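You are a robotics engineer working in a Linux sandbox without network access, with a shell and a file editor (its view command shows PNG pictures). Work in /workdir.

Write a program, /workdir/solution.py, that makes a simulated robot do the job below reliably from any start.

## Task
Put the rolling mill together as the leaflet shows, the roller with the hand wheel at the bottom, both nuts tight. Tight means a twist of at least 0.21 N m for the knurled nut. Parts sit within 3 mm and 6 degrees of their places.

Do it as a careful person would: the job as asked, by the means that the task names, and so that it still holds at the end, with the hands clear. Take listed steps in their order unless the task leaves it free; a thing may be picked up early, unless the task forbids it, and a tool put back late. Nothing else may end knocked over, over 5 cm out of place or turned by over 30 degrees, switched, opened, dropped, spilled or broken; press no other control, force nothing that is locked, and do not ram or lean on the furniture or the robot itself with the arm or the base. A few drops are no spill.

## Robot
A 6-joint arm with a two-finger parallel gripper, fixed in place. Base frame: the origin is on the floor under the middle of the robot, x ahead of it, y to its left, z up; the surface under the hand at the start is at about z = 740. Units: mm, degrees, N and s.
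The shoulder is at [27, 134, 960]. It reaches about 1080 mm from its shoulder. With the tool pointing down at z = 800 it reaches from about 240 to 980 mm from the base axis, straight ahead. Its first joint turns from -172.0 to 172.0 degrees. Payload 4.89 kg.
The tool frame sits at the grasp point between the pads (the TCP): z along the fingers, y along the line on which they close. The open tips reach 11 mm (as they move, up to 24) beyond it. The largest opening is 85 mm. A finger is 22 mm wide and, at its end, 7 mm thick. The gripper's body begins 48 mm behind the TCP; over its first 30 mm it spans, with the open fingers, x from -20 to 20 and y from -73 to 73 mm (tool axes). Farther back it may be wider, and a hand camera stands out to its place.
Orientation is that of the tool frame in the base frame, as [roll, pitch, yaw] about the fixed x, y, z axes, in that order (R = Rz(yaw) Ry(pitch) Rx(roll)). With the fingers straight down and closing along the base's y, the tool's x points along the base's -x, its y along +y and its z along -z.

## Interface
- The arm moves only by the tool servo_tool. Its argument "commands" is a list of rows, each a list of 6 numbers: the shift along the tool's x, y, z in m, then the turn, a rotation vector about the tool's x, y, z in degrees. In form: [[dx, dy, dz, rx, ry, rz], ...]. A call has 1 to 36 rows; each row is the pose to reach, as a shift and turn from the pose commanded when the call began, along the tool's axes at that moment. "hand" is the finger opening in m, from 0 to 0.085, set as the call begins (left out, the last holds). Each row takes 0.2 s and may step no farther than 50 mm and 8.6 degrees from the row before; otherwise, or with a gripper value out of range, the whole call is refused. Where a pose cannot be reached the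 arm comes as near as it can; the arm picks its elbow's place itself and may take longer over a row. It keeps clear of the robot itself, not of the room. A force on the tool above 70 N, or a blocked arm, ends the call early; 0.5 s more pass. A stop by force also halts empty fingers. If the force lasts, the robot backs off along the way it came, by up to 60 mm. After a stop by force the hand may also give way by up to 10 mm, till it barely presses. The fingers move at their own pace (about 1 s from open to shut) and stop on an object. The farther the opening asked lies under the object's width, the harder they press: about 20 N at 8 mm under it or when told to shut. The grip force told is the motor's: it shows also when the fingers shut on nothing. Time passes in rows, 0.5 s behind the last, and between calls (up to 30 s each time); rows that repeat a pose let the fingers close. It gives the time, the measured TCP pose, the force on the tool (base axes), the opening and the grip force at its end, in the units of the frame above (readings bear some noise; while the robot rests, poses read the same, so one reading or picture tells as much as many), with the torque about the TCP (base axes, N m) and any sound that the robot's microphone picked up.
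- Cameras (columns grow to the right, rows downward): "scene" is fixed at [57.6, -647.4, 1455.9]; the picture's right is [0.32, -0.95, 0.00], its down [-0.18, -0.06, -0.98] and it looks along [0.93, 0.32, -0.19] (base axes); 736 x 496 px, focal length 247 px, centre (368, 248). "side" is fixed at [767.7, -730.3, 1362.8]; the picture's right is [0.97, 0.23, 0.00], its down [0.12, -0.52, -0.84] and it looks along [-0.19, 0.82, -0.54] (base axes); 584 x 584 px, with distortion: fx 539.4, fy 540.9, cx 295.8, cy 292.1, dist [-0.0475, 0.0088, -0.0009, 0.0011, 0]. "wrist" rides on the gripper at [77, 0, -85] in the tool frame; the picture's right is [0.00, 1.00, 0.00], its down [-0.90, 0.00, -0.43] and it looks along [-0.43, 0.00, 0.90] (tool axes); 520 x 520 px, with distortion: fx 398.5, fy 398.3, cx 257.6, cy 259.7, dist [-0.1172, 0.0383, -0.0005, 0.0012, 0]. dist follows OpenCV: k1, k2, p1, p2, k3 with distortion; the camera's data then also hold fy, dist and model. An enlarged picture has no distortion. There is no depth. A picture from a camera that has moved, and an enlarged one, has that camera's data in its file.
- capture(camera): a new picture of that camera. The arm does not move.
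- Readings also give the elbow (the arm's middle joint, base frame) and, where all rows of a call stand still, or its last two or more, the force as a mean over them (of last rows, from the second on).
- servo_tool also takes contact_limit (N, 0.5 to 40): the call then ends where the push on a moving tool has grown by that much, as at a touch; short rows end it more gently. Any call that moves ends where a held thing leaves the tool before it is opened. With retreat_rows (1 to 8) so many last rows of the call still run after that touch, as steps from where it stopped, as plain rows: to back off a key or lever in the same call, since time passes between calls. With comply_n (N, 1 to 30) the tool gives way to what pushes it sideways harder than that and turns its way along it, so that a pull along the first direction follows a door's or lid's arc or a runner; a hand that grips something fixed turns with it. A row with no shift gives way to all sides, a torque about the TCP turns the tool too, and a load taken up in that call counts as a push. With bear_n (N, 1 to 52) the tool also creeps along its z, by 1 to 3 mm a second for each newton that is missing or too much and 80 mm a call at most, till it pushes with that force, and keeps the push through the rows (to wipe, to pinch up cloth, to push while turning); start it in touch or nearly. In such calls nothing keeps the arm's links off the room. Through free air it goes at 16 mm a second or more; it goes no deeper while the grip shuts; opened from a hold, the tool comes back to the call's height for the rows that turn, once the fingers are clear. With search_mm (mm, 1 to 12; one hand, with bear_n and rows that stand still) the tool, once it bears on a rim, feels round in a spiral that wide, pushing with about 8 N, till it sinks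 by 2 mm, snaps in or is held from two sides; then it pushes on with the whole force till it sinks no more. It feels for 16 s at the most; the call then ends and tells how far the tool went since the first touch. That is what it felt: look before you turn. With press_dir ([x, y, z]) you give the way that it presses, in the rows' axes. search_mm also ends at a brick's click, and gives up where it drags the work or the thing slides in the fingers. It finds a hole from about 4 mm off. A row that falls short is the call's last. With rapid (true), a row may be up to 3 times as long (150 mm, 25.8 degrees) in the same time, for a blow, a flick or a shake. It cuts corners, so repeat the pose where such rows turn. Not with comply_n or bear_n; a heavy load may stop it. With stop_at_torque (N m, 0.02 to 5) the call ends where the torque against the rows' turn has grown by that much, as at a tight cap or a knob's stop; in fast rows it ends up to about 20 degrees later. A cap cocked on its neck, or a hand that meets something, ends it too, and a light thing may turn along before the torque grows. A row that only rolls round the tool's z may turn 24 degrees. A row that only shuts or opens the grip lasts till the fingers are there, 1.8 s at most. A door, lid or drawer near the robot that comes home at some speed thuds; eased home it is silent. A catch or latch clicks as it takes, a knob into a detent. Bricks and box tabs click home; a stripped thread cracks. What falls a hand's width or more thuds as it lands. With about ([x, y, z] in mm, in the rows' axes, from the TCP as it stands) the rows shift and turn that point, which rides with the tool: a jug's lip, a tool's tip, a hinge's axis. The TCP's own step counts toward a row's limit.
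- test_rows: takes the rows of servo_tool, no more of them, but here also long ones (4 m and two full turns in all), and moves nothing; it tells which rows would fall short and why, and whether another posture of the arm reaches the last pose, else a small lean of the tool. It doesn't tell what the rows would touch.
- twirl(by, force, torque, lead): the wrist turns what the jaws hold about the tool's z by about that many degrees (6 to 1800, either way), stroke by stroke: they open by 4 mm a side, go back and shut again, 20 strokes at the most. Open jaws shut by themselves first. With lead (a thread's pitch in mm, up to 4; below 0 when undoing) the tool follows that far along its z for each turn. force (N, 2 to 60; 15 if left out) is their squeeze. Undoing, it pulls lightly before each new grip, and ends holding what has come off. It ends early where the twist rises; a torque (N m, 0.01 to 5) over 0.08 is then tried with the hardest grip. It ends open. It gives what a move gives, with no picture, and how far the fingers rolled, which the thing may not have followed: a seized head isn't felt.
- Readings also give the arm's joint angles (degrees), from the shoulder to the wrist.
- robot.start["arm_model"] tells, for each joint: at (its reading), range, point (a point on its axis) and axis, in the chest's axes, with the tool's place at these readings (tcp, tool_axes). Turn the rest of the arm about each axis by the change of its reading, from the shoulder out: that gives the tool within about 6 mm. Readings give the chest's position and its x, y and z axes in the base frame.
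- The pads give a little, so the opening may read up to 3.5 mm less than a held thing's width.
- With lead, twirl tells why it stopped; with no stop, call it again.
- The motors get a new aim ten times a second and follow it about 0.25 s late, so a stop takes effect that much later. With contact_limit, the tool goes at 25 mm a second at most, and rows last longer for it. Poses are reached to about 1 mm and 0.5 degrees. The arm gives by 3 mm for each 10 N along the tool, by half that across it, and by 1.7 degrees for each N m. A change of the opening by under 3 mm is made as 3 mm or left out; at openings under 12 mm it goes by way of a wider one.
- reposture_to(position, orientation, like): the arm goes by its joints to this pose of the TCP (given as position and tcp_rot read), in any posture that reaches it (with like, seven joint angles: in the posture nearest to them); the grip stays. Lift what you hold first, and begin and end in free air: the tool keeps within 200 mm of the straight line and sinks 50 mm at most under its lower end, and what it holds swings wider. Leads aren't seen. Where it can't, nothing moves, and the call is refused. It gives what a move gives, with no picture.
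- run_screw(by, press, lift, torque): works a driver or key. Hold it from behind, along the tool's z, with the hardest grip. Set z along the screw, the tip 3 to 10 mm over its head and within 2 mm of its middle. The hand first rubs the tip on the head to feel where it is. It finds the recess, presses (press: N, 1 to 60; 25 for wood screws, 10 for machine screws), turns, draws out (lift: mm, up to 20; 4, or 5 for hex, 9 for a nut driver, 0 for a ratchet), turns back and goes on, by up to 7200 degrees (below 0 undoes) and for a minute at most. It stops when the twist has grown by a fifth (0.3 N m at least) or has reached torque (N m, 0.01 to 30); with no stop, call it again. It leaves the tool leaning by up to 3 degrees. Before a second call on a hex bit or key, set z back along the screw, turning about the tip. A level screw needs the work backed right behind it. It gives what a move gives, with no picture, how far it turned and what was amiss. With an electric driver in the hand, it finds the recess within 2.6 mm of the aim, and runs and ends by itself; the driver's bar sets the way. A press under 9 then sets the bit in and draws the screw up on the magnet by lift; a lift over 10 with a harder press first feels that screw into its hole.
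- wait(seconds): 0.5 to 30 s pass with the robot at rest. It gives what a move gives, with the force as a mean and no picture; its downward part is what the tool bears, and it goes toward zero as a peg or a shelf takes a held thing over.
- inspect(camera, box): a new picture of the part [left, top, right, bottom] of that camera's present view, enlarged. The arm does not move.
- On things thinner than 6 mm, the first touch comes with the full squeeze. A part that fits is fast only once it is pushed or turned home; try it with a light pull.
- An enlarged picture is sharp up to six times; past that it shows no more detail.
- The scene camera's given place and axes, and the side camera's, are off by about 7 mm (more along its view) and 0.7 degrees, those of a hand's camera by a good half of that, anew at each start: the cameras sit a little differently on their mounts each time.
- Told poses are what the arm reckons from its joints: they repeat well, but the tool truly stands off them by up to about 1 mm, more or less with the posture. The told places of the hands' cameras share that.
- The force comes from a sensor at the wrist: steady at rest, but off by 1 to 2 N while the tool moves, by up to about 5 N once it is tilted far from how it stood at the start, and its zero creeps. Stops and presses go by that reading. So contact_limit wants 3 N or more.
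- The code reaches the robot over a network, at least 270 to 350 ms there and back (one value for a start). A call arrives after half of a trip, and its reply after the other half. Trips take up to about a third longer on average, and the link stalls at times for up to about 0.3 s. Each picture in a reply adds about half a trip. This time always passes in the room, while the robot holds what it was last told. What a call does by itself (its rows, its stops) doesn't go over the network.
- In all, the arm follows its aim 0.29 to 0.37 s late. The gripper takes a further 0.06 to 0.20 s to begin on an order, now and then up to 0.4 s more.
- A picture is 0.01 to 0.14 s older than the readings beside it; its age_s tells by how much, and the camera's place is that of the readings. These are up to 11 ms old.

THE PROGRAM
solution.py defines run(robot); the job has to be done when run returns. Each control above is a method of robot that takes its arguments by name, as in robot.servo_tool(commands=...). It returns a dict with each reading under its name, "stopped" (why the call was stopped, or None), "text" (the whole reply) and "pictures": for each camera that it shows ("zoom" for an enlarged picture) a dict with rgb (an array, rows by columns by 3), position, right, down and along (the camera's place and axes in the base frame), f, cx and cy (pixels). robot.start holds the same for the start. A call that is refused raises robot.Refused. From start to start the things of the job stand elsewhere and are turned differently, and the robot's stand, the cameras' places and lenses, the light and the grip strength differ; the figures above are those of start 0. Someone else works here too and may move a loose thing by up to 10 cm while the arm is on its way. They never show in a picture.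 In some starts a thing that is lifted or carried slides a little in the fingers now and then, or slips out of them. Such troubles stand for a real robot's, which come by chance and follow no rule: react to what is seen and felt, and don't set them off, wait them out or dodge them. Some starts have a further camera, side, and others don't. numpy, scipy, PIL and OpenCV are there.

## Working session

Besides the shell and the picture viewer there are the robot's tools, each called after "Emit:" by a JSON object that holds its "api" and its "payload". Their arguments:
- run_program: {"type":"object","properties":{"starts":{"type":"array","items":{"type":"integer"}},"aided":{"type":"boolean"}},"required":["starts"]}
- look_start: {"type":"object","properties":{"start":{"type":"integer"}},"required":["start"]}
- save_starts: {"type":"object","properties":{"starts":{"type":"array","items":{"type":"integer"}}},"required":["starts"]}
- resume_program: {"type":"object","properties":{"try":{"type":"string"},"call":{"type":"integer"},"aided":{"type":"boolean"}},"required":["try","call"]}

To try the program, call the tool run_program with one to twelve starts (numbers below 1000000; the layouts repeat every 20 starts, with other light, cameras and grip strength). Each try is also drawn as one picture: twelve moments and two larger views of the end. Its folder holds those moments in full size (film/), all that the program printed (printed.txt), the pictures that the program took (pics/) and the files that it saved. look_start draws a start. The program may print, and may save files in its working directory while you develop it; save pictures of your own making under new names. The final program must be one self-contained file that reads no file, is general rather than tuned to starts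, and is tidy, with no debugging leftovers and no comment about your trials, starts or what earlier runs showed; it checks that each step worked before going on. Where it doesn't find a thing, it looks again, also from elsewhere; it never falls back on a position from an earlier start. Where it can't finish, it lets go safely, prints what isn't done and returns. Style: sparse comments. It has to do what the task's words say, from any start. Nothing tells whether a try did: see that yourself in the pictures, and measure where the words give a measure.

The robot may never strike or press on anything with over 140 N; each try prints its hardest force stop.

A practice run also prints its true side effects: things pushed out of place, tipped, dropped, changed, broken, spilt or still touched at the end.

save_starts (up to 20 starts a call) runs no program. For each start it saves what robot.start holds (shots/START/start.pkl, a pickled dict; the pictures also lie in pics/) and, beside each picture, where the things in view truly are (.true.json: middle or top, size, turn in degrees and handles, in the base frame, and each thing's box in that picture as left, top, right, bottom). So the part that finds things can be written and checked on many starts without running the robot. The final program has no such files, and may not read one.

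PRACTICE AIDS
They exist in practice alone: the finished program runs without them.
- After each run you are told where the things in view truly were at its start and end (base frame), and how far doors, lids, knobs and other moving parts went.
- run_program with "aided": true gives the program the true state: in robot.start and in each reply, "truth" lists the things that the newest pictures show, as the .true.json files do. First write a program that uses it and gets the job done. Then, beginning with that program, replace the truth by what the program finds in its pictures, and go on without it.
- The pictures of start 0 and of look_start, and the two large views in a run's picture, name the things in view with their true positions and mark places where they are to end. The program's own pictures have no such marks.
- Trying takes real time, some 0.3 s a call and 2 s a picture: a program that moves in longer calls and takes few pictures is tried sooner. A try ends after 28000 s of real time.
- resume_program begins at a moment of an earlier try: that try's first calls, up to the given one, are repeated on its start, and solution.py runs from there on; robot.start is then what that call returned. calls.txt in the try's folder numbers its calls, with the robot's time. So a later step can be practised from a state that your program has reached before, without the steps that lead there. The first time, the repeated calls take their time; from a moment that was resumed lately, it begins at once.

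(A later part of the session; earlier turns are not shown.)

```bash
cd /workdir && cat src/f_room.py src/g_scout.py
```

```text
# ---------------------------------------------------------------- finding room for the hand

TABLE, BOARD_HEIGHT = 740, 9


class Thing:
    """Something on the table; `place` is its pose in the mill's frame, once it belongs to the mill."""

    def __init__(self, kind, T, place=None, views=()):
        self.kind, self.T, self.place, self.views = kind, T, place, list(views)
        self.stand, self.failures = None, 0

    @property
    def at(self):
        return self.T[:3, 3]


class Room:
    """What stands on the table, and the ways round it."""

    def __init__(self):
        self.table, self.things, self.mill, self.failed_grips = TABLE, [], EYE, []

    def move_mill(self, T):
        self.mill = T
        for thing in self.things:
            if thing.place is not None:
                thing.T = T @ thing.place

    def put(self, thing, T):
        """Notes where a loose part is and the stand under it; small parts seen in the same place were mistaken."""
        self.things = [t for t in self.things if t not in (thing, thing.stand)]
        thing.T, thing.stand, stand = T, None, STANDS.get(thing.kind)
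        if stand and abs(T[2, 3] + stand.shape.low[2] - self.mill[2, 3]) < 5 and self.space(T[None, :3, 3]) > 25:
            thing.stand = Thing(stand, shift(thing.at) @ turn(Z, heading(T)))
        new = [t for t in (thing.stand, thing) if t]
        mistaken = [t for t in self.loose() if t.kind.small and not thing.kind.small
                    and any(n.kind.shape.distance(apply(inv(n.T), [t.at]))[0] < 4 for n in new)]
        self.things = [t for t in self.things if t not in mistaken] + new

    def ground(self, at):
        return self.table + BOARD_HEIGHT * (BOARD.shape.distance(apply(inv(self.mill), [at]) * [1, 1, 0] - Z)[0] < 0)

    def grounded(self, kind, T, eye):
        """Slides a part along the line of sight onto the ground, as a picture tells distance least well."""
        sight = T[:3, 3] - eye
        k = (self.ground(T[:3, 3]) - apply(T, kind.shape.corners)[:, 2].min()) / sight[2]
        S = shift(k * sight) @ T
        return S if abs(k) < 0.03 and self.space(S[None, :3, 3]) > 6 else T

    def loose(self, kind=None):
        return [t for t in self.things if t.place is None and t.kind.colour and kind in (None, t.kind)]

    def is_at(self, kind, T, place):
        return np.all(np.less(kind.gap(T, self.mill @ place), (2.4, 4.5)))

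    def lacks(self, kind):
        """Whether more parts of a kind are needed; one that could not be taken may be something else."""
        return sum(t.kind is kind and t.failures < 2 for t in self.things) < sum(k is kind for k, _ in STEPS)

    def shapes(self, *ignore):
        """All that can hide something."""
        return [(t.kind.shape, t.T) for t in self.things if t not in ignore and t.kind is not BOARD]

    def space(self, points):
        """How far each point is from all that stands on the board."""
        return np.min([shape.distance(apply(inv(T), points)) for shape, T in self.shapes()], axis=0)

    def clearance(self, shape, T, limit, ignore=()):
        """How near a shape comes to the table and the things on it, up to the limit."""
        least = min(limit, (shape.corners @ T[2, :3]).min() + T[2, 3] - self.table)
        things = [t for t in self.things if t not in ignore]
        for thing, d in zip(things, shape.distance(apply(inv(T), np.reshape([t.at for t in things], (-1, 3))))):
            other = thing.kind.shape
            if d - other.radius < least and least > 0:
                M = inv(T) @ thing.T
                least = other.reach(apply(inv(M), shape.skin), shape.reach(apply(M, other.skin), least))
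        return least

    def arm_fits(self, q):
        if q is None:
            return False
        links = forward(q)[1]
        return links[:, 2].min() > self.table + 75 and all(
            t.kind.shape.reach(apply(inv(t.T), links), 70) >= 70 for t in self.things if t.kind.shape.radius > 100)

    def room_for(self, T, opening, limit, load=None, ignore=()):
        """The clearance of the hand, and of a load given as (shape, pose in the hand)."""
        least = self.clearance(hand_shape(2 * round(opening / 2)), T, limit, ignore)
        return self.clearance(load[0], T @ load[1], least, ignore) if load and least > 0 else least

    def route(self, start, q, goal, opening, load=None):
        """A free way to the goal by the joints, drawing up and back at either end where that is needed."""
        margin = self.room_for(goal, opening, self.room_for(start, opening, 25, load), load) - 1

        def drawn_back(T, height):
            outward = unit((T[:3, 3] - SHOULDER) * [1, 1, 0])
            return shift(height * (Z - 0.5 * outward * (np.hypot(*T[:2, 3]) > 700))) @ T

        for rise, fall in sorted(itertools.product((0, 40, 90, 160, 260), repeat=2), key=sum):
            stops = [q, joints(drawn_back(start, rise)) if rise else q, joints(drawn_back(goal, fall)), joints(goal)]
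            if any(s is None for s in stops):
                continue
            fine = [a + (b - a) * s for a, b in zip(stops, stops[1:])
                    for s in np.linspace(0, 1, 1 + int(np.ceil(effort(a, b) / 1.5)))[1:]]
            path = [forward(s)[0] for s in fine]
            order = sorted(range(len(path) - 2), key=lambda k: k * 5 % 8)
            if all(self.room_for(path[k], opening, margin, load) >= margin and self.arm_fits(fine[k])
                   for k in order if k % 2):
                return thin_out(start, path[:-1] + [goal])
        return None

    def viewpoint(self, q, target, distance, elevations, azimuths):
        """The handiest tool pose that shows the target, clear of the fingers and, if it can be, of other things."""
        others = [(shape, inv(T)) for shape, T in self.shapes() if shape.distance(apply(inv(T), [target]))[0] > 15]
        choices = []
        for (rank, elevation), azimuth, roll in itertools.product(enumerate(elevations), azimuths, (0, 180)):
            sight = turn(Z, azimuth + 90) @ turn(X, 90 + elevation) @ turn(Z, roll)
            T = shift(target) @ sight @ shift(-distance * Z) @ turn(X, -9) @ inv(CAMERA)
            there, eye = joints(T), (T @ CAMERA)[:3, 3]
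            if there is not None:
                hidden = any(shape.hides(apply(M, eye), apply(M, [target]), 8)[0] for shape, M in others)
                choices.append((hidden, effort(q, there) + 60 * rank + angle(T[:3, 2], -Z), T, there))
        return next((T for _, _, T, there in sorted(choices, key=lambda c: c[:2])
                     if self.arm_fits(there) and self.room_for(T, 85, 25) >= 25), None)


def thin_out(start, path):
    """Keeps as few of the poses as one row's step allows."""
    kept = [start]
    for T, following in zip(path, path[1:]):
        if np.any(np.greater(gap(kept[-1], following), (44, 7.9))):
            kept.append(T)
    return kept[1:] + path[-1:]


# ---------------------------------------------------------------- finding things

PADS = Kind('finger pads', Shape(finger_pieces(85.2), step=1), sure=0.62)
FIRST_ROUND = [(40, -20), (-220, -20), (280, -20)]
SECOND_ROUND = [(130, -130), (130, 80), (370, 90), (370, -130), (-110, -130), (-110, 80), (-330, -20)]


class Scout:
    """Finds things with the hand camera and keeps the room up to date."""

    def __init__(self, arm, room):
        self.arm, self.room, self.board_hue = arm, room, None

    def go(self, T, opening=85):
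        path = None if T is None else self.room.route(self.arm.T, self.arm.q, T, opening)
        return path is not None and self.arm.move(path, opening)

    def face(self, target, distance, elevations=(80, 68), azimuths=range(0, 360, 20)):
        return self.go(self.room.viewpoint(self.arm.q, target, distance, elevations, azimuths))

    def circle(self, target, distance):
        """Faces a point in the mill from each side in turn, the nearest side first."""
        F = self.room.mill
        outward = apply(inv(F), target) - Y
        for side in sorted((90, 0, 180, 270), key=lambda a: turn(Z, a)[:3, 0] @ outward):
            if self.face(target, distance, (60, 72), heading(F) + side + np.array([0, -15, 15, -30, 30])):
                yield side

    def calibrate(self, view):
        """The open finger pads show how the camera really sits on the hand."""
        view.camera, steps = view.told, np.arange(-18, 18.1, 1.5)
        guesses = search(PADS, view, [[view.told @ inv(CAMERA)]], box(steps, steps, steps), 1.5, 1,
                         edge_maps(view, 5, []))
        T, share = best_fit(PADS, view, guesses, (2, 1.5, 1, 1, 0.6, 0.5, 0.5), (30, 30, 30, 1, 1, 1), None)
        if share > PADS.sure:
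            self.arm.mount = inv(CAMERA) @ inv(T) @ view.told
            view.camera = view.told @ self.arm.mount
        return share > PADS.sure

    def find_mill(self):
        """Stays above the tallest things until the frame and the leaflet are known."""
        room, pictures = self.room, self.arm.robot.start['pictures']
        hints = [p for name in ('scene', 'side') if name in pictures
                 for p in blue_patches(View(pictures[name]), TABLE + 40)[:2]]
        hints += [apply(turn(Z, a), [r, 0, TABLE + 40]) for r in (620, 800) for a in (20, 0, -20, -40, -60, 40)]
        room.table = TABLE + 270
        for hint in hints:
            view = self.face(hint, 400) and self.arm.look()
            room.things = [Thing(FRAME, EYE, EYE)]
            if view and self.calibrate(view) and self.locate_mill(view, hint):
                room.things.append(Thing(BOARD, room.mill))
                return
            room.things = []
        raise Trouble('the mill frame was not found')

    def locate_mill(self, view, hint):
        room, on_board = self.room, np.r_[hint[:2], TABLE + BOARD_HEIGHT]
        guesses = search(FRAME, view, lying_poses([EYE], on_board, 5), grid(160, 5), 6, 5,
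                         edge_maps(view, 6, [view.hand]))
        T, share = best_fit(FRAME, view, guesses, (8, 5, 3, 2), (30, 30, 6, 1, 1, 30))
        if share < FRAME.sure or not view.inside(view.project(T[:3, 3]), 80)[0]:
            return False
        room.move_mill(T)
        return self.refit_mill(self.arm.look(apply(T, 40 * Z), 125), 8)

    def refit_mill(self, view, reach=3, blockers=()):
        room = self.room
        level = shift(room.mill[:3, 3]) @ turn(Z, heading(room.mill))
        slack = np.array([0.5, 0.5, 0.25, 0.1, 0.1, 0.3]) * reach
        T, share = fit(FRAME.shape, room.mill, [view], (reach, 2, 1.2, 0.8, 0.6), slack,
                       room.shapes(room.things[0]) + list(blockers), level)
        if share > 0.45:
            room.move_mill(T)
        return share > 0.45

    def review_mill(self):
        centre = apply(self.room.mill, 40 * Z)
        if self.face(centre, 400) and not self.refit_mill(self.arm.look(centre, 125), 8):
            self.locate_mill(self.arm.look(), centre)

    def find_leaflet(self):
        room, F = self.room, self.room.mill
        poses = [[F @ shift(-BOARD_HEIGHT * Z) @ turn(Z, yaw)] for yaw in range(-15, 16)]
        behind_board = box(range(-150, 151, 3), range(126, 280, 3), [0]) @ F[:3, :3].T
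        for station in FIRST_ROUND + SECOND_ROUND:
            view = self.face(apply(F, [*station, 0]), 430) and self.arm.look()
            if not view:
                continue
            view.drop_thin_lines()
            earlier = [t for t in room.things if t.kind is LEAFLET]
            known = room.shapes(*earlier)
            guesses = search(LEAFLET, view, poses, behind_board, 3, 6, edge_maps(view, 3, [view.hand, *known]))
            T, share = best_fit(LEAFLET, view, guesses, (4, 3, 2), (30, 30, 0.5, 0.2, 0.2, 30), known)
            bare = view.covered([(BOARD.shape, F)]) & ~view.covered([view.hand, *known])
            if share > LEAFLET.sure and view.inside(view.project(T[:3, 3]), 0)[0] and bare.any():
                room.things = [t for t in room.things if t not in earlier] + [Thing(LEAFLET, T)]
                room.table, self.board_hue = F[2, 3] - BOARD_HEIGHT, np.median(view.hues()[bare], axis=0)
                return True
        return False

    def tinted(self, kind, view, T, blockers):
        """Whether what would show of a part has its colour."""
        v, u = np.nonzero(view.covered([(kind.shape, T)]))
        v, u = v[::1 + len(v) // 1500], u[::1 + len(v) // 1500]
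        points = view.camera[:3, 3] + view.rays(np.c_[u, v]) * view.scale(T[:3, 3]) * view.f
        shown = view.shows(points, blockers)
        return shown.sum() > 10 and kind.coloured(np.median(view.hues()[v, u][shown], axis=0) - self.board_hue)

    def in_sight(self, view, at, radius, ignore=()):
        """Whether the camera sees most of a ball."""
        points = at + 0.6 * radius * np.vstack([view.camera[:3, :2].T, -view.camera[:3, :2].T])
        return view.inside(view.project(points)).all() and view.shows(points, self.room.shapes(*ignore)).sum() > 2

    def identify(self, kinds, at, spread):
        """Enlarges a place and notes the part that lies there, if it is of one of these kinds."""
        room, size = self.room, max(kind.shape.radius for kind in kinds)
        view = self.arm.look(at, 1.1 * size + spread + 4)
        (u, v), r = view.project(at)[0].astype(int), int(max(14, size / 2) / view.scale(at))
        hues = view.hues()[max(v - r, 0):v + r, max(u - r, 0):u + r] - self.board_hue
        found = []
        for kind in kinds:
            if hues.size and kind.coloured(hues).mean() > 0.2 and not any(share > 0.78 for share, _, _ in found):
                T, share = recognise(kind, view, at, spread, room.shapes())
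                T = room.grounded(kind, T, view.camera[:3, 3]) if kind.small else T
                in_the_open = room.space(T[None, :3, 3]) > -2 and T[2, 3] > room.ground(T[:3, 3]) - 4 + 7 * kind.small
                if share > kind.sure and in_the_open and self.tinted(kind, view, T, room.shapes()):
                    found.append((share, kind, T))
        if found:
            _, kind, T = max(found, key=lambda f: f[0])
            room.put(Thing(kind, T, views=[view]), T)
        return bool(found)

    def scan(self, faintest):
        """Drops the parts that are gone from the present view and adds those that are new in it."""
        room, view = self.room, self.arm.look()
        for thing in room.loose():
            kind = thing.kind
            if self.in_sight(view, thing.at, kind.shape.radius, [thing]) and fit(
                    kind.shape, thing.T, [view], (2.5, 1.5), kind.slack(3, 3), room.shapes(thing))[1] < 0.4:
                room.things.remove(thing)
        level = room.mill[2, 3] + 8
        middle = view.on_level(view.size / 2, level + 12)[0]
        for kind in filter(room.lacks, (PLAIN, PATTERN, YOKE, FEED)):
            known = [(t.kind.shape, t.T) for t in room.things if t.kind not in (BOARD, CRADLE, RISER)]
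            guesses = search(kind, view, lying_poses([EYE], middle, 6), grid(270, 6), 5, 4,
                             edge_maps(view, 5, [view.hand, *known]))
            fits = [fit(kind.shape, T, [view], (6, 4, 2.5, 1.5), kind.slack(20, 10), known) for T in guesses]
            for T, share in sorted(fits, key=lambda f: -f[1]):
                if (share > 0.55 * kind.sure and view.inside(view.project(apply(T, kind.shape.corners)), 0).all()
                        and self.tinted(kind, view, T, known) and self.identify([kind], T[:3, 3], 16)):
                    break
        for strength, at in spots(view, level, room.shapes()):
            kinds = list(filter(room.lacks, (NUT, SPRING, SADDLE, PRESSURE)))
            x, y, _ = apply(inv(room.mill), at)
            if (kinds and strength > faintest and abs(x) < 480 and -260 < y < 330 and self.in_sight(view, at, 30)
                    and all(np.linalg.norm(t.at - at) > 20 for t in room.loose())):
                self.identify(kinds, at, 12)

    def strays(self, kind, view, mm):
        """The pixels that have a part's colour where nothing that is known would show it."""
        hues, things = view.hues() - self.board_hue, [t for t in self.room.things if t.kind.colour]
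        odd = (oddness(view, mm) > 0.25) | view.covered([(t.kind.shape, t.T) for t in things])
        for thing in things:
            odd &= ~(view.covered([(thing.kind.shape, thing.T)], 1) & thing.kind.coloured(hues))
        return odd & kind.coloured(hues)

    def search_mill(self, kind):
        """Looks from all sides for a part that lies on, in or close by the mill."""
        room, centre = self.room, apply(self.room.mill, 50 * Z)
        points = apply(room.mill, box(range(-132, 133, 6), range(-120, 103, 6), range(6, 140, 6)))
        space = np.minimum(room.space(points), points[:, 2] - room.mill[2, 3])
        points = points[(space > 3) & (space < 20)]
        votes = np.zeros(len(points))
        for _ in self.circle(centre, 300):
            view = self.arm.look()
            mm, shown = view.scale(centre), view.shows(points, room.shapes())
            strays = cv2.GaussianBlur(self.strays(kind, view, mm) * 1.0, (0, 0), kind.shape.radius / 4 / mm)
            u, v = view.project(points[shown]).astype(int).T
            votes[shown] += strays[v, u] - 0.3
        for _ in range(3):
            at = points[votes.argmax()]
            if votes.max() < 0.2 or any(self.identify([kind], at, 6 + kind.shape.radius / 3)
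                                        for _ in self.circle(at, 230)):
                return
            votes[np.linalg.norm(points - at, axis=1) < 25] = 0

    def survey(self, kinds, near=None):
        """Looks over the table until all parts of these kinds are known, first where one was lost."""
        room, F = self.room, self.room.mill
        if near is not None:
            if self.face(np.r_[near[:2], F[2, 3]], 400, (80, 68, 55)):
                self.scan(0.5)
            for kind in filter(room.lacks, kinds):
                self.search_mill(kind)
        stations = [(apply(F, [*s, 0]), 430, (80, 68), 0.56) for s in FIRST_ROUND]
        stations += [(apply(F, [*s, 0]), 340, (65, 80), 0.42) for s in SECOND_ROUND]
        for target, distance, elevations, faintest in stations:
            if any(map(room.lacks, kinds)) and self.face(target, distance, elevations):
                self.scan(faintest)

    def refresh(self, thing):
        """Looks for a part about where it was; earlier pictures decide between poses that fit alike."""
        kind, blockers = thing.kind, self.room.shapes(thing)
        view = self.arm.look(thing.at, kind.shape.radius * 1.1 + 12)
        T, share = fit(kind.shape, thing.T, [view], (4, 3, 2, 1.2, 0.8, 0.6), kind.slack(8, 15), blockers)
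        if kind.small or share < kind.sure:
            found = [settle(kind, view, T, share, blockers), recognise(kind, view, thing.at, 8, blockers)]
            T, share = max((f for f in found if f[1] > max(found[0][1], found[1][1]) - 0.15), key=lambda f: f[1] + sum(
                fit(kind.shape, f[0], [v], (2, 1, 0.6), kind.slack(2, 1), blockers)[1] for v in thing.views))
        if share > 0.9 * kind.sure and self.tinted(kind, view, T, blockers):
            self.room.put(thing, kind.nearest(T, thing.T))
            thing.views = thing.views[-2:] + [view]
            return True
        return False

    def study(self, thing):
        """Looks closely at a part and its neighbours."""
        if self.face(thing.at, 240, (80, 68, 55)):
            for other in self.room.loose():
                if gap(other.T, thing.T)[0] < 60 + other.kind.shape.radius:
                    self.refresh(other)

    def sits(self, kind, place):
        """Whether the camera sees a part in its place, and not stuck above it or upside down."""
        room = self.room
        view = self.arm.look((room.mill @ place)[:3, 3], kind.shape.radius + 40)
        self.refit_mill(view, 3, [(kind.shape, room.mill @ place)])
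        goal, blockers = room.mill @ place, room.shapes()
        reaches, slack = (2.5, 1.5, 1, 0.6), kind.slack(1, 3) * [0.5, 0.5, 3, 1, 1, 1]
        T, share = fit(kind.shape, goal, [view], reaches, slack, blockers)
        rivals = [shift(h * Z) @ goal for h in range(5, 26, 4)] + [goal @ turn(X, 180)]
        return (share > max(kind.sure, best_fit(kind, view, rivals, reaches, slack, blockers)[1] - 0.06)
                and room.is_at(kind, T, place) and self.tinted(kind, view, T, blockers))

    def confirm(self, kind, place):
        """Looks whether a part is in its place, from several sides if need be; it then belongs to the mill."""
        room = self.room
        found = [t for t in room.loose(kind) if room.is_at(kind, t.T, place)]
        there = found or self.sits(kind, place) or any(
            self.sits(kind, place) for _ in self.circle((room.mill @ place)[:3, 3], 230))
        if there:
            room.things = [t for t in room.things if t not in found] + [Thing(kind, room.mill @ place, place)]
        return bool(there)
```

```bash
cd /workdir && cat src/h_grips.py src/e_arm.py
```

```text
# ---------------------------------------------------------------- choosing grips

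ALONG_X, ALONG_Y, ALONG_Z = turn(Z, 90), EYE, turn(X, 90)
STANDOFF = 55


Grip = collections.namedtuple('Grip', 'width tool cost')


def grips(line, width, depths, leans=(0,), rolls=(0, 180), centre=(0, 0, 0), sides=(0,)):
    """Tool poses on a part. The jaws close along `line`; their tips reach `depth` past `centre`."""
    return [Grip(width, shift(centre) @ line @ turn(Y, 180 + lean) @ turn(Z, roll)
                 @ shift(side, 0, depth - fingertip(width)), 12 * rank + abs(side))
            for (rank, depth), lean, roll, side in itertools.product(enumerate(depths), leans, rolls, sides)]


def block_grips(height):
    return [grip for line, width in ((ALONG_X, 20.8), (ALONG_Y, 32), (ALONG_Z, height))
            for grip in grips(line, width, (5, 2, -1), range(0, 360, 15))]


# Grips with which a part can go into the mill, and all that serve to set it down another way.
FITTING = {SADDLE: grips(ALONG_X, 20.8, (3, 1)), SPRING: grips(ALONG_X, 20.8, (-3, -6)),
           PRESSURE: grips(ALONG_X, 20.8, (-1.5,)), PLAIN: grips(ALONG_Y, 32, (9, 6), centre=8 * X),
           PATTERN: grips(ALONG_Y, 32, (9, 6)), YOKE: grips(ALONG_Y, 54, (5, 3)),
           NUT: grips(ALONG_Y, 27.7, (4.5,), rolls=range(0, 360, 45), centre=1.75 * Z),
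           FEED: grips(ALONG_X, 60, (4, 2, -1), (-22,), (0,), -4 * Y)}
HANDLING = {SADDLE: block_grips(18), SPRING: block_grips(33), PRESSURE: block_grips(20),
            NUT: grips(ALONG_Y, 27.7, (5, 3, 1), range(0, 360, 15), centre=1.75 * Z, sides=(0, -4, 4)),
            PLAIN: grips(ALONG_Y, 32, (9, 5), (-30, -15, 0, 15, 30), centre=8 * X),
            PATTERN: grips(ALONG_Y, 32, (9, 5), (-30, -15, 0, 15, 30)),
            YOKE: grips(ALONG_Y, 54, (3, 0), (-40, -20, 0, 20, 40)),
            FEED: grips(ALONG_Y, 36, (2, 0), (-40, -20, 0, 20, 40)) + grips(ALONG_X, 60, (2, 0), (-40, -20, 0, 20, 40))}


class Plan:
    """How to take a part, and in which attitude to set it down if it does not go straight into the mill."""

    def __init__(self, grip, twin, opening, rest):
        self.grip, self.twin, self.opening = grip, twin, opening
        self.fitting, self.rest = rest is None, EYE if rest is None else rest

    def tool(self, thing):
        return thing.T @ self.twin @ self.grip.tool


def lean_of(T):
    return angle(T[:3, 2], -Z)


def room_to_take(room, thing, T, width, opening):
    """The hand's clearance on its way in and as it closes; below zero if the arm cannot do it."""
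    back = T @ shift(-STANDOFF * Z)
    if not all(room.arm_fits(joints(S)) for S in (T, back, shift(40 * Z) @ T)):
        return -1
    if any(np.all(np.less(gap(T, S), (6, 12))) for S in room.failed_grips[-3:]):
        return -1
    least = 4
    for S, jaws in [(T, width), (T, opening)] + [(T @ shift(-d * Z), opening) for d in (12, 30, STANDOFF)]:
        least = room.room_for(S, jaws, least, ignore=[thing]) if least > 0 else least
    return least


def cheapest(room, thing, options):
    """Of (cost, grip, twin, rest) options, the best that has room, counting a tight squeeze as a cost."""
    best, plan = np.inf, None
    for cost, grip, twin, rest in sorted(options, key=lambda option: option[0]):
        for margin, extra in ((16, 0), (8, 15)):
            if cost + extra < best:
                clear = room_to_take(room, thing, thing.T @ twin @ grip.tool, grip.width, grip.width + margin)
                if clear >= 1.5 and cost + extra + 10 * (4 - clear) < best:
                    best, plan = cost + extra + 10 * (4 - clear), Plan(grip, twin, grip.width + margin, rest)
    return plan


def plan_fitting(room, q, thing, goal):
    options = []
    for grip in FITTING[thing.kind]:
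        end = joints(goal @ grip.tool)
        if not room.arm_fits(end) or joints(shift(110 * Z) @ goal @ grip.tool) is None:
            continue
        for twin in thing.kind.twins:
            T = thing.T @ twin @ grip.tool
            start = joints(T) if lean_of(T) < 50 else None
            if start is not None:
                travel = effort(q, start) + effort(start, end) + 2 * abs(end[5])
                options.append((grip.cost + lean_of(T) + 0.05 * travel, grip, twin, None))
    return cheapest(room, thing, options)


def plan_turning(room, q, thing, rests):
    """A grip with which the part can be set down in one of these attitudes, the first if possible."""
    kind = thing.kind
    for rest in rests:
        options = []
        for grip in HANDLING[kind]:
            down = rest @ grip.tool
            tips = apply(down, hand_shape(2 * round(grip.width / 2)).corners)[:, 2].min()
            spare = tips - apply(rest, kind.shape.corners)[:, 2].min()
            for twin in kind.twins if spare > 1.5 and lean_of(down) < 66 else []:
                T = thing.T @ twin @ grip.tool
                start = joints(T) if lean_of(T) < 66 else None
                if start is not None:
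                    cost = np.hypot(lean_of(T), lean_of(down)) + 10 * max(0, 3 - spare) + 0.05 * effort(q, start)
                    options.append((grip.cost + cost + 40 * (min(T[2, 0], down[2, 0]) < -0.3), grip, twin, rest))
        plan = cheapest(room, thing, options)
        if plan:
            return plan
    return None


def pinches(points, side):
    """Where jaws that come along z, at x = side, would meet a part at two points that face each other.

    Yields the width, the point amid the fingertips, and a cost.
    """
    strip = points[np.abs(points[:, 0] - side) < 11]
    for depth in strip[:, 2].min() + np.arange(4, 36, 2.5) if len(strip) else []:
        between = strip[strip[:, 2] < depth]
        low, high = between[:, 1].min(), between[:, 1].max()
        firm = between[(between[:, 2] < depth - 2) & (np.abs(between[:, 0] - side) < 8.5)]
        a, b = (firm[np.abs(firm[:, 1] - end) < 0.8] for end in (low, high))
        if len(a) and len(b) and 7 < high - low < 66:
            slant = np.linalg.norm(a[:, None, ::2] - b[:, ::2], axis=2).min() / (high - low)
            overlap, aside = depth - max(a[:, 2].min(), b[:, 2].min()), np.hypot(side, (low + high) / 2)
            if slant < 0.45 and aside < 30:
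                cost = 60 * slant + 4 * max(0, 7 - overlap) + 1.5 * aside + 20 / min(len(a), len(b))
                yield high - low, (side, (low + high) / 2, depth), cost


def plan_rescue(room, q, thing):
    """Any grip that can carry an awkwardly lying part, as it is, to a free place."""
    rest, shape, options = pose(thing.T[:3, :3]), thing.kind.shape, []
    solid = box(*(np.arange(low + 0.5, high, 2.5) for low, high in zip(shape.low, shape.high)))
    points = apply(rest, np.vstack([shape.skin, solid[np.abs(shape.distance(solid) + 1.3) < 1.3]]))
    level_axis = rest[:2, np.argmin(np.abs(rest[2, :3]) + [0, 0.1, 0.1])]
    square = np.degrees(np.arctan2(level_axis[1], level_axis[0]))
    leans = [(0, 0), *itertools.product((12, 24, 38, 52), range(0, 360, 30))]
    for (lean, azimuth), yaw in itertools.product(leans, range(0, 360, 15)):
        R = turn(Z, square + azimuth) @ turn(Y, 180 + lean) @ turn(Z, yaw)
        start, seen = joints(shift(thing.at) @ R @ shift(-20 * Z)), apply(inv(R), points)
        for side in np.linspace(-0.4, 0.4, 5) * shape.radius if start is not None else []:
            for width, tips, cost in pinches(seen, side):
                tool = R @ shift(tips) @ shift(-fingertip(width) * Z)
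                if apply(tool, hand_shape(2 * round(width / 2)).corners)[:, 2].min() > points[:, 2].min() - 4:
                    grip = Grip(width, inv(rest) @ tool, cost)
                    options.append((cost + lean / 2 + 0.05 * effort(q, start), grip, EYE, rest))
    return cheapest(room, thing, options)


def free_places(room, q, kind, rest, held, opening):
    """Poses on the board, well away from all else, in which the hand can leave the part that it holds."""
    F, lying = room.mill, shift(-apply(rest, kind.shape.corners)[:, 2].min() * Z) @ rest
    points = apply(F, box(range(-130, 281, 20), range(-150, 61, 20), [12]))
    merit = np.minimum(room.space(points), 75) - 0.1 * np.maximum(np.abs(np.hypot(*points[:, :2].T) - 600) - 50, 0)
    for point in points[np.argsort(-merit)[:40]]:
        poses = [shift(point - 12 * Z) @ turn(Z, yaw) @ lying for yaw in range(0, 360, 20)]
        reached = [(T, joints(T @ inv(held))) for T in poses]
        for T, there in sorted((r for r in reached if r[1] is not None), key=lambda r: effort(q, r[1])):
            tool, raised = T @ inv(held), shift(20 * Z)
            if (room.arm_fits(there) and joints(tool @ shift(-STANDOFF * Z)) is not None
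                    and room.room_for(raised @ tool, opening, 14, (kind.shape, held)) >= 14):
                yield T


def leads_on(room, q, thing, rest, goal):
    """Whether a part that lies so can be taken into the mill, or turned a stage nearer to upright."""
    better = list(itertools.takewhile(lambda other: other is not rest, thing.kind.rests))
    return bool(plan_turning(room, q, thing, better) if better else plan_fitting(room, q, thing, goal))


# ---------------------------------------------------------------- the arm

SHOULDER, OFFSET, UPPER, FORE, WRIST, HAND = np.array([60, 0, 960]), 134, 425, 392, 100, 242
JOINT_RANGE = np.array([[-165, -80, 14, 30, 22, -170], [165, 105, 152, 250, 158, 170]])
FLANGE = pose(np.array([-X, Z, Y]).T, HAND * Y)


def forward(q):
    """The tool's pose at these joint angles, and points along the forearm and wrist."""
    elbow = shift(SHOULDER) @ turn(Z, q[0]) @ turn(Y, q[1]) @ shift(UPPER * Z) @ turn(Y, q[2])
    wrist = elbow @ shift(0, OFFSET, FORE) @ turn(Y, -q[3])
    head = wrist @ shift(WRIST * X) @ turn(X, -q[4])
    links = np.vstack([apply(elbow, np.linspace(0, FORE, 8)[:, None] * Z),
                       apply(wrist, [[0, -65, 0], [0, 0, 0], [50, 0, 0]]), apply(head, [[0, -15, 0], [0, 55, 0]])])
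    return head @ turn(Y, q[5]) @ FLANGE, links


def joints(T):
    """The joint angles that reach a tool pose with the elbow up, or None."""
    w = T[:3, 3] - HAND * T[:3, 2] - SHOULDER
    if np.hypot(*w[:2]) < OFFSET + 120:
        return None
    pan = np.arctan2(w[1], w[0]) - np.arcsin(OFFSET / np.hypot(*w[:2]))
    A = turn(Z, -np.degrees(pan))[:3, :3]
    R, w = A @ T[:3, :3], A @ w
    lean = np.arctan2(-R[0, 2], -R[2, 2])
    u = np.array([np.cos(lean), 0, -np.sin(lean)])
    x, _, z = w - WRIST * u
    bend = np.arccos(np.clip((x * x + z * z - UPPER ** 2 - FORE ** 2) / (2 * UPPER * FORE), -1, 1))
    lift = np.arctan2(x, z) - np.arctan2(FORE * np.sin(bend), UPPER + FORE * np.cos(bend))
    q = np.degrees([pan, lift, bend, lift + bend - lean, np.arccos(np.clip(R[1, 2], -1, 1)),
                    np.arctan2(u @ R[:, 1], -u @ R[:, 0])])
    return q if np.all((q > JOINT_RANGE[0]) & (q < JOINT_RANGE[1])) else None


def effort(a, b):
    """Roughly how many degrees the tool has to turn or travel between two sets of joint angles."""
    d = a - b
    return np.linalg.norm([2 * d[0], 1.5 * d[1], d[2], d[1] + d[2] - d[3], d[4], d[5] - d[0]])


class Arm:
    """Moves the tool through poses and takes pictures with the hand camera."""

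    def __init__(self, robot):
        self.robot, self.lens, self.mount = robot, robot.start['pictures']['wrist'], EYE
        self.T = self.read(robot.start)

    def read(self, reply):
        self.reply, self.opening = reply, reply['opening']
        self.q = np.delete(reply['joint angles'], 2)
        return pose(Rotation.from_euler('xyz', reply['tcp_rot'], degrees=True).as_matrix(), reply['position'])

    def move(self, path, opening=None, stride=45, rest=1, **options):
        """Goes straight from pose to pose; returns whether it got to the end."""
        rows = [T for A, B in zip([self.T] + path, path) for T in line(A, B, stride)] + path[-1:] * rest
        if opening is not None:
            options['hand'] = opening / 1000
        while rows:
            n = len(list(itertools.takewhile(lambda T: gap(self.T, T)[1] < 160, rows[:36])))
            commands = [list(untwist(inv(self.T) @ T) * [0.001, 0.001, 0.001, 1, 1, 1]) for T in rows[:n]]
            reached = self.read(self.robot.servo_tool(commands=commands, **options))
            self.T, rows = rows[n - 1], rows[n:]
            if self.reply['stopped'] or max(gap(reached, self.T)) > (12 if rows else 5):
                self.T = reached
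                return False
        return True

    def set_opening(self, opening):
        self.move([self.T], opening, rest=0)

    def roll_to(self, wrist):
        self.move([self.T @ turn(Z, by) for by in np.linspace(0, wrist - self.q[5], 4)[1:]])

    def twirl(self, **options):
        self.T = self.read(self.robot.twirl(**options))
        return self.reply

    def look(self, target=None, radius=0):
        """A picture of a ball round the target, or of the whole view."""
        lens = self.lens
        size = np.array(lens['rgb'].shape[1::-1])
        corner, side = np.zeros(2), size.min()
        if target is not None:
            q = apply(inv(self.T @ CAMERA @ self.mount), target)
            xy = q[:2] / q[2]
            k1, k2 = lens.get('dist', (0, 0))[:2]
            middle = xy * (1 + k1 * (xy @ xy) + k2 * (xy @ xy) ** 2) * lens['f'] + [lens['cx'], lens['cy']]
            side = np.clip(2 * radius * lens['f'] / q[2], side / 7, side)
            corner = np.clip(middle - side / 2, 0, size - side)
        picture = self.robot.inspect(camera='wrist', box=[int(v) for v in (*corner, *(corner + side))])
        view = View(picture['pictures']['zoom'], self.mount, self.opening)
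        self.T = view.told @ inv(CAMERA)
        return view
```

```bash
cd /workdir && cat src/a_geom.py src/b_models.py
```

```text
"""Assembles the rolling mill: saddles, hand-wheel roller, spring blocks, pattern roller,
pressure blocks, yoke, two nuts, feed table.

Parts are found by fitting solid models to the edges in the hand camera's pictures.
Poses are 4x4 matrices; lengths are in mm and angles in degrees.
"""
import collections
import contextlib
import functools
import itertools

import cv2
import numpy as np
from scipy.spatial import ConvexHull
from scipy.spatial.transform import Rotation

X, Y, Z = np.eye(3)
EYE = np.eye(4)


class Trouble(Exception):
    """A step did not work out."""


# ---------------------------------------------------------------- geometry

def unit(v):
    return v / np.maximum(np.linalg.norm(v, axis=-1, keepdims=True), 1e-9)


def pose(R=EYE[:3, :3], p=(0, 0, 0)):
    T = EYE.copy()
    T[:3, :3], T[:3, 3] = R, p
    return T


def shift(*p):
    return pose(p=np.hstack(p))


def turn(axis, angle):
    return pose(cv2.Rodrigues(np.radians(angle) * np.asarray(axis, float))[0])


def twist(v):
    return pose(cv2.Rodrigues(np.radians(v[3:]))[0], v[:3])


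def untwist(T):
    return np.r_[T[:3, 3], Rotation.from_matrix(T[:3, :3]).as_rotvec(degrees=True)]


def inv(T):
    return pose(T[:3, :3].T, -T[:3, :3].T @ T[:3, 3])


def apply(T, points):
    return np.asarray(points, float) @ T[:3, :3].T + T[:3, 3]


def gap(A, B):
    cosine = (np.sum(A[:3, :3] * B[:3, :3]) - 1) / 2
    return np.linalg.norm(A[:3, 3] - B[:3, 3]), np.degrees(np.arccos(np.clip(cosine, -1, 1)))


def line(A, B, mm, degrees=8):
    """Poses on the straight way from A to B, B included."""
    n = max(1, int(np.ceil(np.max(np.divide(gap(A, B), (mm, degrees))))))
    v = untwist(inv(A) @ B)
    return [A @ twist(v * k / n) for k in range(1, n + 1)]


def angle(a, b):
    return np.degrees(np.arccos(np.clip(unit(a) @ unit(b), -1, 1)))


def heading(T):
    return np.degrees(np.arctan2(T[1, 0], T[0, 0]))


def box(x, y, z):
    return np.array(list(itertools.product(x, y, z)), float)


def lathe(profile, at=(0, 0), sides=24, axis=2):
    a = (np.arange(sides) + 0.5) * 2 * np.pi / sides
    V = np.vstack([np.c_[at[0] + r * np.cos(a), at[1] + r * np.sin(a), np.full(sides, h)] for r, h in profile])
    return np.roll(V, axis + 1, axis=1)


class Shape:
    """A union of convex pieces, with sample points on its outer edges."""

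    def __init__(self, pieces, holes=(), bevel=0.0, step=1.5):
        self.pieces, self.corners, self.step = pieces, np.vstack(pieces), step
        planes, edges = [], []
        for V, radius in zip(pieces, np.broadcast_to(bevel, len(pieces))):
            hull = ConvexHull(V)
            planes.append(np.unique(hull.equations.round(5), axis=0))
            N = hull.equations[:, :3]
            for i, face in enumerate(hull.simplices):
                for k, j in enumerate(hull.neighbors[i]):
                    if j > i and N[i] @ N[j] < 0.9999:
                        a, b = V[np.delete(face, k)]
                        n = max(1, round(np.linalg.norm(b - a) / step))
                        edges += [[a + (b - a) * (s + 0.5) / n, unit(b - a), N[i], N[j], [radius] * 3]
                                  for s in range(n)]
        self.planes = np.vstack(planes)
        self.first = np.cumsum([0] + [len(p) for p in planes[:-1]])
        edges = np.array(edges)
        p, n1, n2 = edges[:, 0], edges[:, 2], edges[:, 3]
        c = np.sum(n1 * n2, 1, keepdims=True)
        bare = [self.distance(p + 0.1 * unit(c * a - b) + 0.02 * a) > 0 for a, b in ((n1, n2), (n2, n1))]
        edges = list(edges[bare[0] & bare[1]])
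        for x, y, z, r, side in holes:
            for a in np.linspace(0, 2 * np.pi, max(16, int(6 * r / step)), endpoint=False):
                out = np.array([np.cos(a), np.sin(a), 0])
                edges.append([np.array([x, y, z]) + r * out, np.cross(Z, out), side * Z, -out, [0] * 3])
        self.p, self.t, self.n1, self.n2, self.bevel = np.array(edges).transpose(1, 0, 2)
        points = np.vstack([self.corners, self.p])
        self.skin = points[np.unique(np.round(points / 3), axis=0, return_index=True)[1]]
        self.low, self.high = self.corners.min(0), self.corners.max(0)
        self.radius = np.linalg.norm(self.corners, axis=1).max()

    def distance(self, points):
        d = points @ self.planes[:, :3].T + self.planes[:, 3]
        return np.maximum.reduceat(d, self.first, axis=1).min(1)

    def reach(self, points, limit):
        """The least distance of the points, or the limit if that is less."""
        near = points[np.all((points > self.low - limit) & (points < self.high + limit), axis=1)]
        return min(limit, self.distance(near).min()) if len(near) else limit

    def hides(self, eye, points, grow=-0.05):
        """Whether the shape lies between the eye and each point."""
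        height = self.planes[:, :3] @ eye + self.planes[:, 3] - grow
        rate = (points - eye) @ self.planes[:, :3].T
        with np.errstate(divide='ignore', invalid='ignore'):
            t = -height / rate
        enter = np.maximum.reduceat(np.where(rate < 0, t, 0), self.first, axis=1)
        leave = np.minimum.reduceat(np.where(rate >= 0, t, 1), self.first, axis=1)
        return (enter < np.minimum(leave, 1)).any(1)

    def outline(self, eye, most=600):
        """Edge points that face the eye: indices, places, which are on the silhouette, and their spacing."""
        ray = unit(eye - self.p)
        f1, f2 = np.sum(ray * self.n1, 1), np.sum(ray * self.n2, 1)
        c = np.sum(self.n1 * self.n2, 1)
        rim = f1 * f2 < 0
        i = np.flatnonzero(rim | ((f1 > 0) & (f2 > 0) & (c < 0.8)))
        stride = 1 + len(i) // most
        i = i[::stride][~self.hides(eye, self.p[i[::stride]])]
        middle = self.n1[i] + self.n2[i]
        across = unit(np.cross(ray[i], self.t[i]))
        across *= np.sign(np.sum(across * middle, 1, keepdims=True))
        out = np.where(rim[i, None], across, unit(middle))
        return i, self.p[i] + self.bevel[i] * (out - middle / (1 + c[i, None])), rim[i], stride * self.step


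# ---------------------------------------------------------------- the parts and the hand

def block_shape(height, seat_above, seat_below):
    """An H-shaped bearing block with half-round seats; its x runs along the roller."""
    r, h = 7.4, height / 2
    ys = np.r_[-11.6, -r * np.cos(np.linspace(0, np.pi, 11)), 11.6]
    pieces = [np.array([[x, y, s * (h - seat * np.sqrt(max(r * r - y * y, 0)))]
                        for x in (-10.4, 10.4) for y in pair for s, seat in ((1, seat_above), (-1, seat_below))])
              for pair in zip(ys, ys[1:])]
    pieces += [box((7.4 * sx, 10.4 * sx), (11.6 * sy, 16 * sy), (-h, h)) for sx in (-1, 1) for sy in (-1, 1)]
    return Shape(pieces, bevel=0.5, step=1.2)


def roller_shape(wheel):
    pieces = [lathe([(14.5, -30), (16.05, -28.5), (16.05, 28.5), (14.5, 30)], sides=32, axis=0),
              lathe([(7.05, -57), (7.05, 66 if wheel else 57)], axis=0)]
    if wheel:
        pieces.append(lathe([(10, 64), (26.3, 68), (26.3, 80)], sides=32, axis=0))
    return Shape(pieces)


def frame_shape():
    """The origin is on the board, amid the four posts; x runs to the hand wheel, y away from the feed table."""
    pieces, bevels = [box((-75, 75), (-66, 46), (2, 15.6))], [2.5]
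    for sx in (-1, 1):
        pieces += [box((35.05 * sx, 49 * sx), (-12.05, 12.05), (15.6, 30)),
                   lathe([(5, 15.6), (5, 56.4)], (18 * sx, -42), 16),
                   lathe([(2.5, 56.4), (2.5, 61.1), (1.5, 63)], (18 * sx, -42), 12)]
        bevels += [0.9, 0, 0]
        for sy in (-1, 1):
            top = 119.1 if sx != sy else 111
            pieces += [box((35.05 * sx, 49 * sx), (12.05 * sy, 25.95 * sy), (15.6, 101.9)),
                       lathe([(3.04, 101.9), (3.04, top - 1.6), (2, top)], (42 * sx, 19 * sy), 12)]
            bevels += [0.9, 0]
    return Shape(pieces, bevel=bevels, step=2)


def fingertip(opening):
    """How far the tips reach beyond the TCP."""
    return np.sqrt(57.5 ** 2 - (opening / 2 - 5.8) ** 2) - 33.3


def finger_pieces(opening):
    w, t = opening / 2, fingertip(opening)
    pad = [(11, -37.5), (11, -5), (9.7, -1.5), (6.5, 0)]
    back = [(6.65, -7), (11.3, -7), (13.3, -12), (13.3, -37.5), (6.65, -37.5)]
    pieces = []
    for s in (-1, 1):
        pieces.append(np.array([[sx * x, s * (w + y), t + z] for x, z in pad for y in (0, 6.65) for sx in (-1, 1)]))
        pieces.append(np.array([[x, s * (w + y), t + z] for y, z in back for x in (-7.3, 7.3)]))
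    return pieces


@functools.lru_cache(None)
def hand_shape(opening, whole=True):
    """The whole hand, or only the parts that its camera sees."""
    w, t = opening / 2, fingertip(opening)
    knuckle = [(w + 1.5, t - 43), (w + 4, t - 38.5), (w + 12, t - 38.5), (w + 14, t - 44), (20, -80), (7, -80)]
    links = [(w + 5, t - 38), (w + 14, t - 37), (w + 30, t - 45), (63 + w / 4, -64 + w / 4), (63 + w / 4, -96), (15, -96)]
    pieces = finger_pieces(opening) + [box((-20, 20), (-20, 20), (-80, -48))]
    for s in (-1, 1):
        pieces += [np.array([[x, s * y, z] for y, z in outline for x in (-half, half)])
                   for outline, half in ((knuckle, 20), (links, 14))]
    if whole:
        pieces += [lathe([(32, -68), (40, -80), (40, -150)], sides=12), box((-57, -37), (-16, 16), (-135, -75)),
                   box((37, 77), (-6, 6), (-112, -90)), apply(CAMERA, box((-15, 15), (-15, 15), (-30, 3)))]
    return Shape(pieces, step=6)


class Kind:
    """A sort of thing: its shape and colour, its half turns and round axis, and the ways it can lie.

    A fit is believed when the picture bears out the share `sure` of its edges.
    """

    def __init__(self, name, shape, colour=None, flips=(), rests=(EYE,), axis=None, sure=0.68):
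        self.name, self.shape, self.colour, self.rests, self.axis, self.sure = name, shape, colour, rests, axis, sure
        self.small = shape.radius < 30
        spins = [EYE] if axis is None else [turn(axis, a) for a in range(0, 360, 15)]
        self.twins = np.array([flip @ spin for flip in [EYE] + [turn(a, 180) for a in flips] for spin in spins])

    def nearest(self, T, other):
        """Of the poses that look the same as T, the one that is turned most like the other."""
        T = min(T @ self.twins, key=lambda S: -np.sum(S[:3, :3] * other[:3, :3]))
        if self.axis is not None:
            M = T[:3, :3].T @ other[:3, :3]
            sine = self.axis @ (M - M.T)[[2, 0, 1], [1, 2, 0]]
            T = T @ turn(self.axis, np.degrees(np.arctan2(sine, np.trace(M) - self.axis @ M @ self.axis)))
        return T

    def gap(self, A, B):
        return gap(self.nearest(A, B), B)

    def slack(self, mm, degrees):
        return np.r_[mm * np.ones(3), degrees * (np.ones(3) if self.axis is None else 1.001 - self.axis)]

    def coloured(self, hues):
        return np.all((hues > self.colour[0]) & (hues < self.colour[1]), axis=-1)


# Bounds on log(red / green) and log(green / blue), with the board's hue as zero.
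BLUE, RED = ((-9, -9), (-0.35, 0)), ((0.5, -9), (9, 9))
GOLD, BLACK, STEEL = ((-0.1, 0.33), (0.5, 9)), ((-0.35, -0.7), (0.3, 0.33)), ((-0.35, -0.7), (0.3, 0.5))

CAMERA = shift(77, 0, -84.6) @ turn(Z, 90) @ turn(X, -25.5)
BLOCK_RESTS = [EYE, turn(Y, 90), turn(X, 90), turn(X, 180)]
FRAME = Kind('mill frame', frame_shape(), BLUE, sure=0.62)
SADDLE = Kind('bronze saddle', block_shape(18, 1, 0), GOLD, [Z], BLOCK_RESTS)
SPRING = Kind('spring block', block_shape(33, 1, 1), RED, [X, Y, Z], BLOCK_RESTS[:3])
PRESSURE = Kind('pressure block', block_shape(20, 0, 1), BLACK, [Z], BLOCK_RESTS)
PLAIN = Kind('plain roller', roller_shape(True), STEEL, axis=X, sure=0.5)
PATTERN = Kind('pattern roller', roller_shape(False), GOLD, [Z], axis=X, sure=0.6)
YOKE = Kind('yoke', Shape(
    [box((-52, 52), (-27, 27), (-5, 5))],
    [(x, y, 5 * s, 3.5, s) for x in (-42, 42) for y in (-19, 19) for s in (-1, 1)]
    + [(0, 0, 5 * s, 14, s) for s in (-1, 1)], 0.2), BLUE, [X, Y, Z])
FEED = Kind('feed table', Shape(
    [box((-30, 30), (-18, 18), (-4, 4))],
    [(x, 0, 4 * s, 3.1, s) for x in (-18, 18) for s in (-1, 1)], 0.4), STEEL, [X, Y, Z])
NUT = Kind('knurled nut', Shape(
    [lathe([(13.2, -4), (13.85, -3.2), (13.85, 6.6), (13.2, 7.5)], sides=32), lathe([(8.5, -7.5), (8.5, -4)])],
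    [(0, 0, 7.5 * s, 3.3, s) for s in (-1, 1)], step=1.2), STEEL, (), [EYE, turn(Y, 90), turn(X, 180)], Z, 0.62)
BOARD = Kind('board', Shape([box((-330, 330), (-195, 105), (-9, 0))], step=6))
LEAFLET = Kind('leaflet', Shape(
    [np.array([[x, y, z] for x in (-210, 210) for y, z in ((0, 0), (135, 265), (193, 0))])], step=6), sure=0.7)
CRADLE = Kind('cradle', Shape([box((37 * s, 47 * s), (-21, 21), (-31, 2)) for s in (-1, 1)], step=3))
RISER = Kind('riser', Shape([box((-26, 26), (-14, 14), (-15, -5))], step=3))
STANDS = {PLAIN: CRADLE, PATTERN: CRADLE, YOKE: RISER, FEED: RISER}

# The leaflet's steps, with each part's place in the frame.
STEPS = [(SADDLE, (-42, 0, 39)), (SADDLE, (42, 0, 39)), (PLAIN, (0, 0, 47.6)),
         (SPRING, (-42, 0, 64.5)), (SPRING, (42, 0, 64.5)), (PATTERN, (0, 0, 80.6)),
         (PRESSURE, (-42, 0, 91)), (PRESSURE, (42, 0, 91)), (YOKE, (0, 0, 107)),
         (NUT, (-42, 19, 119.5)), (NUT, (42, -19, 119.5)), (FEED, (0, -42, 60.4))]
```

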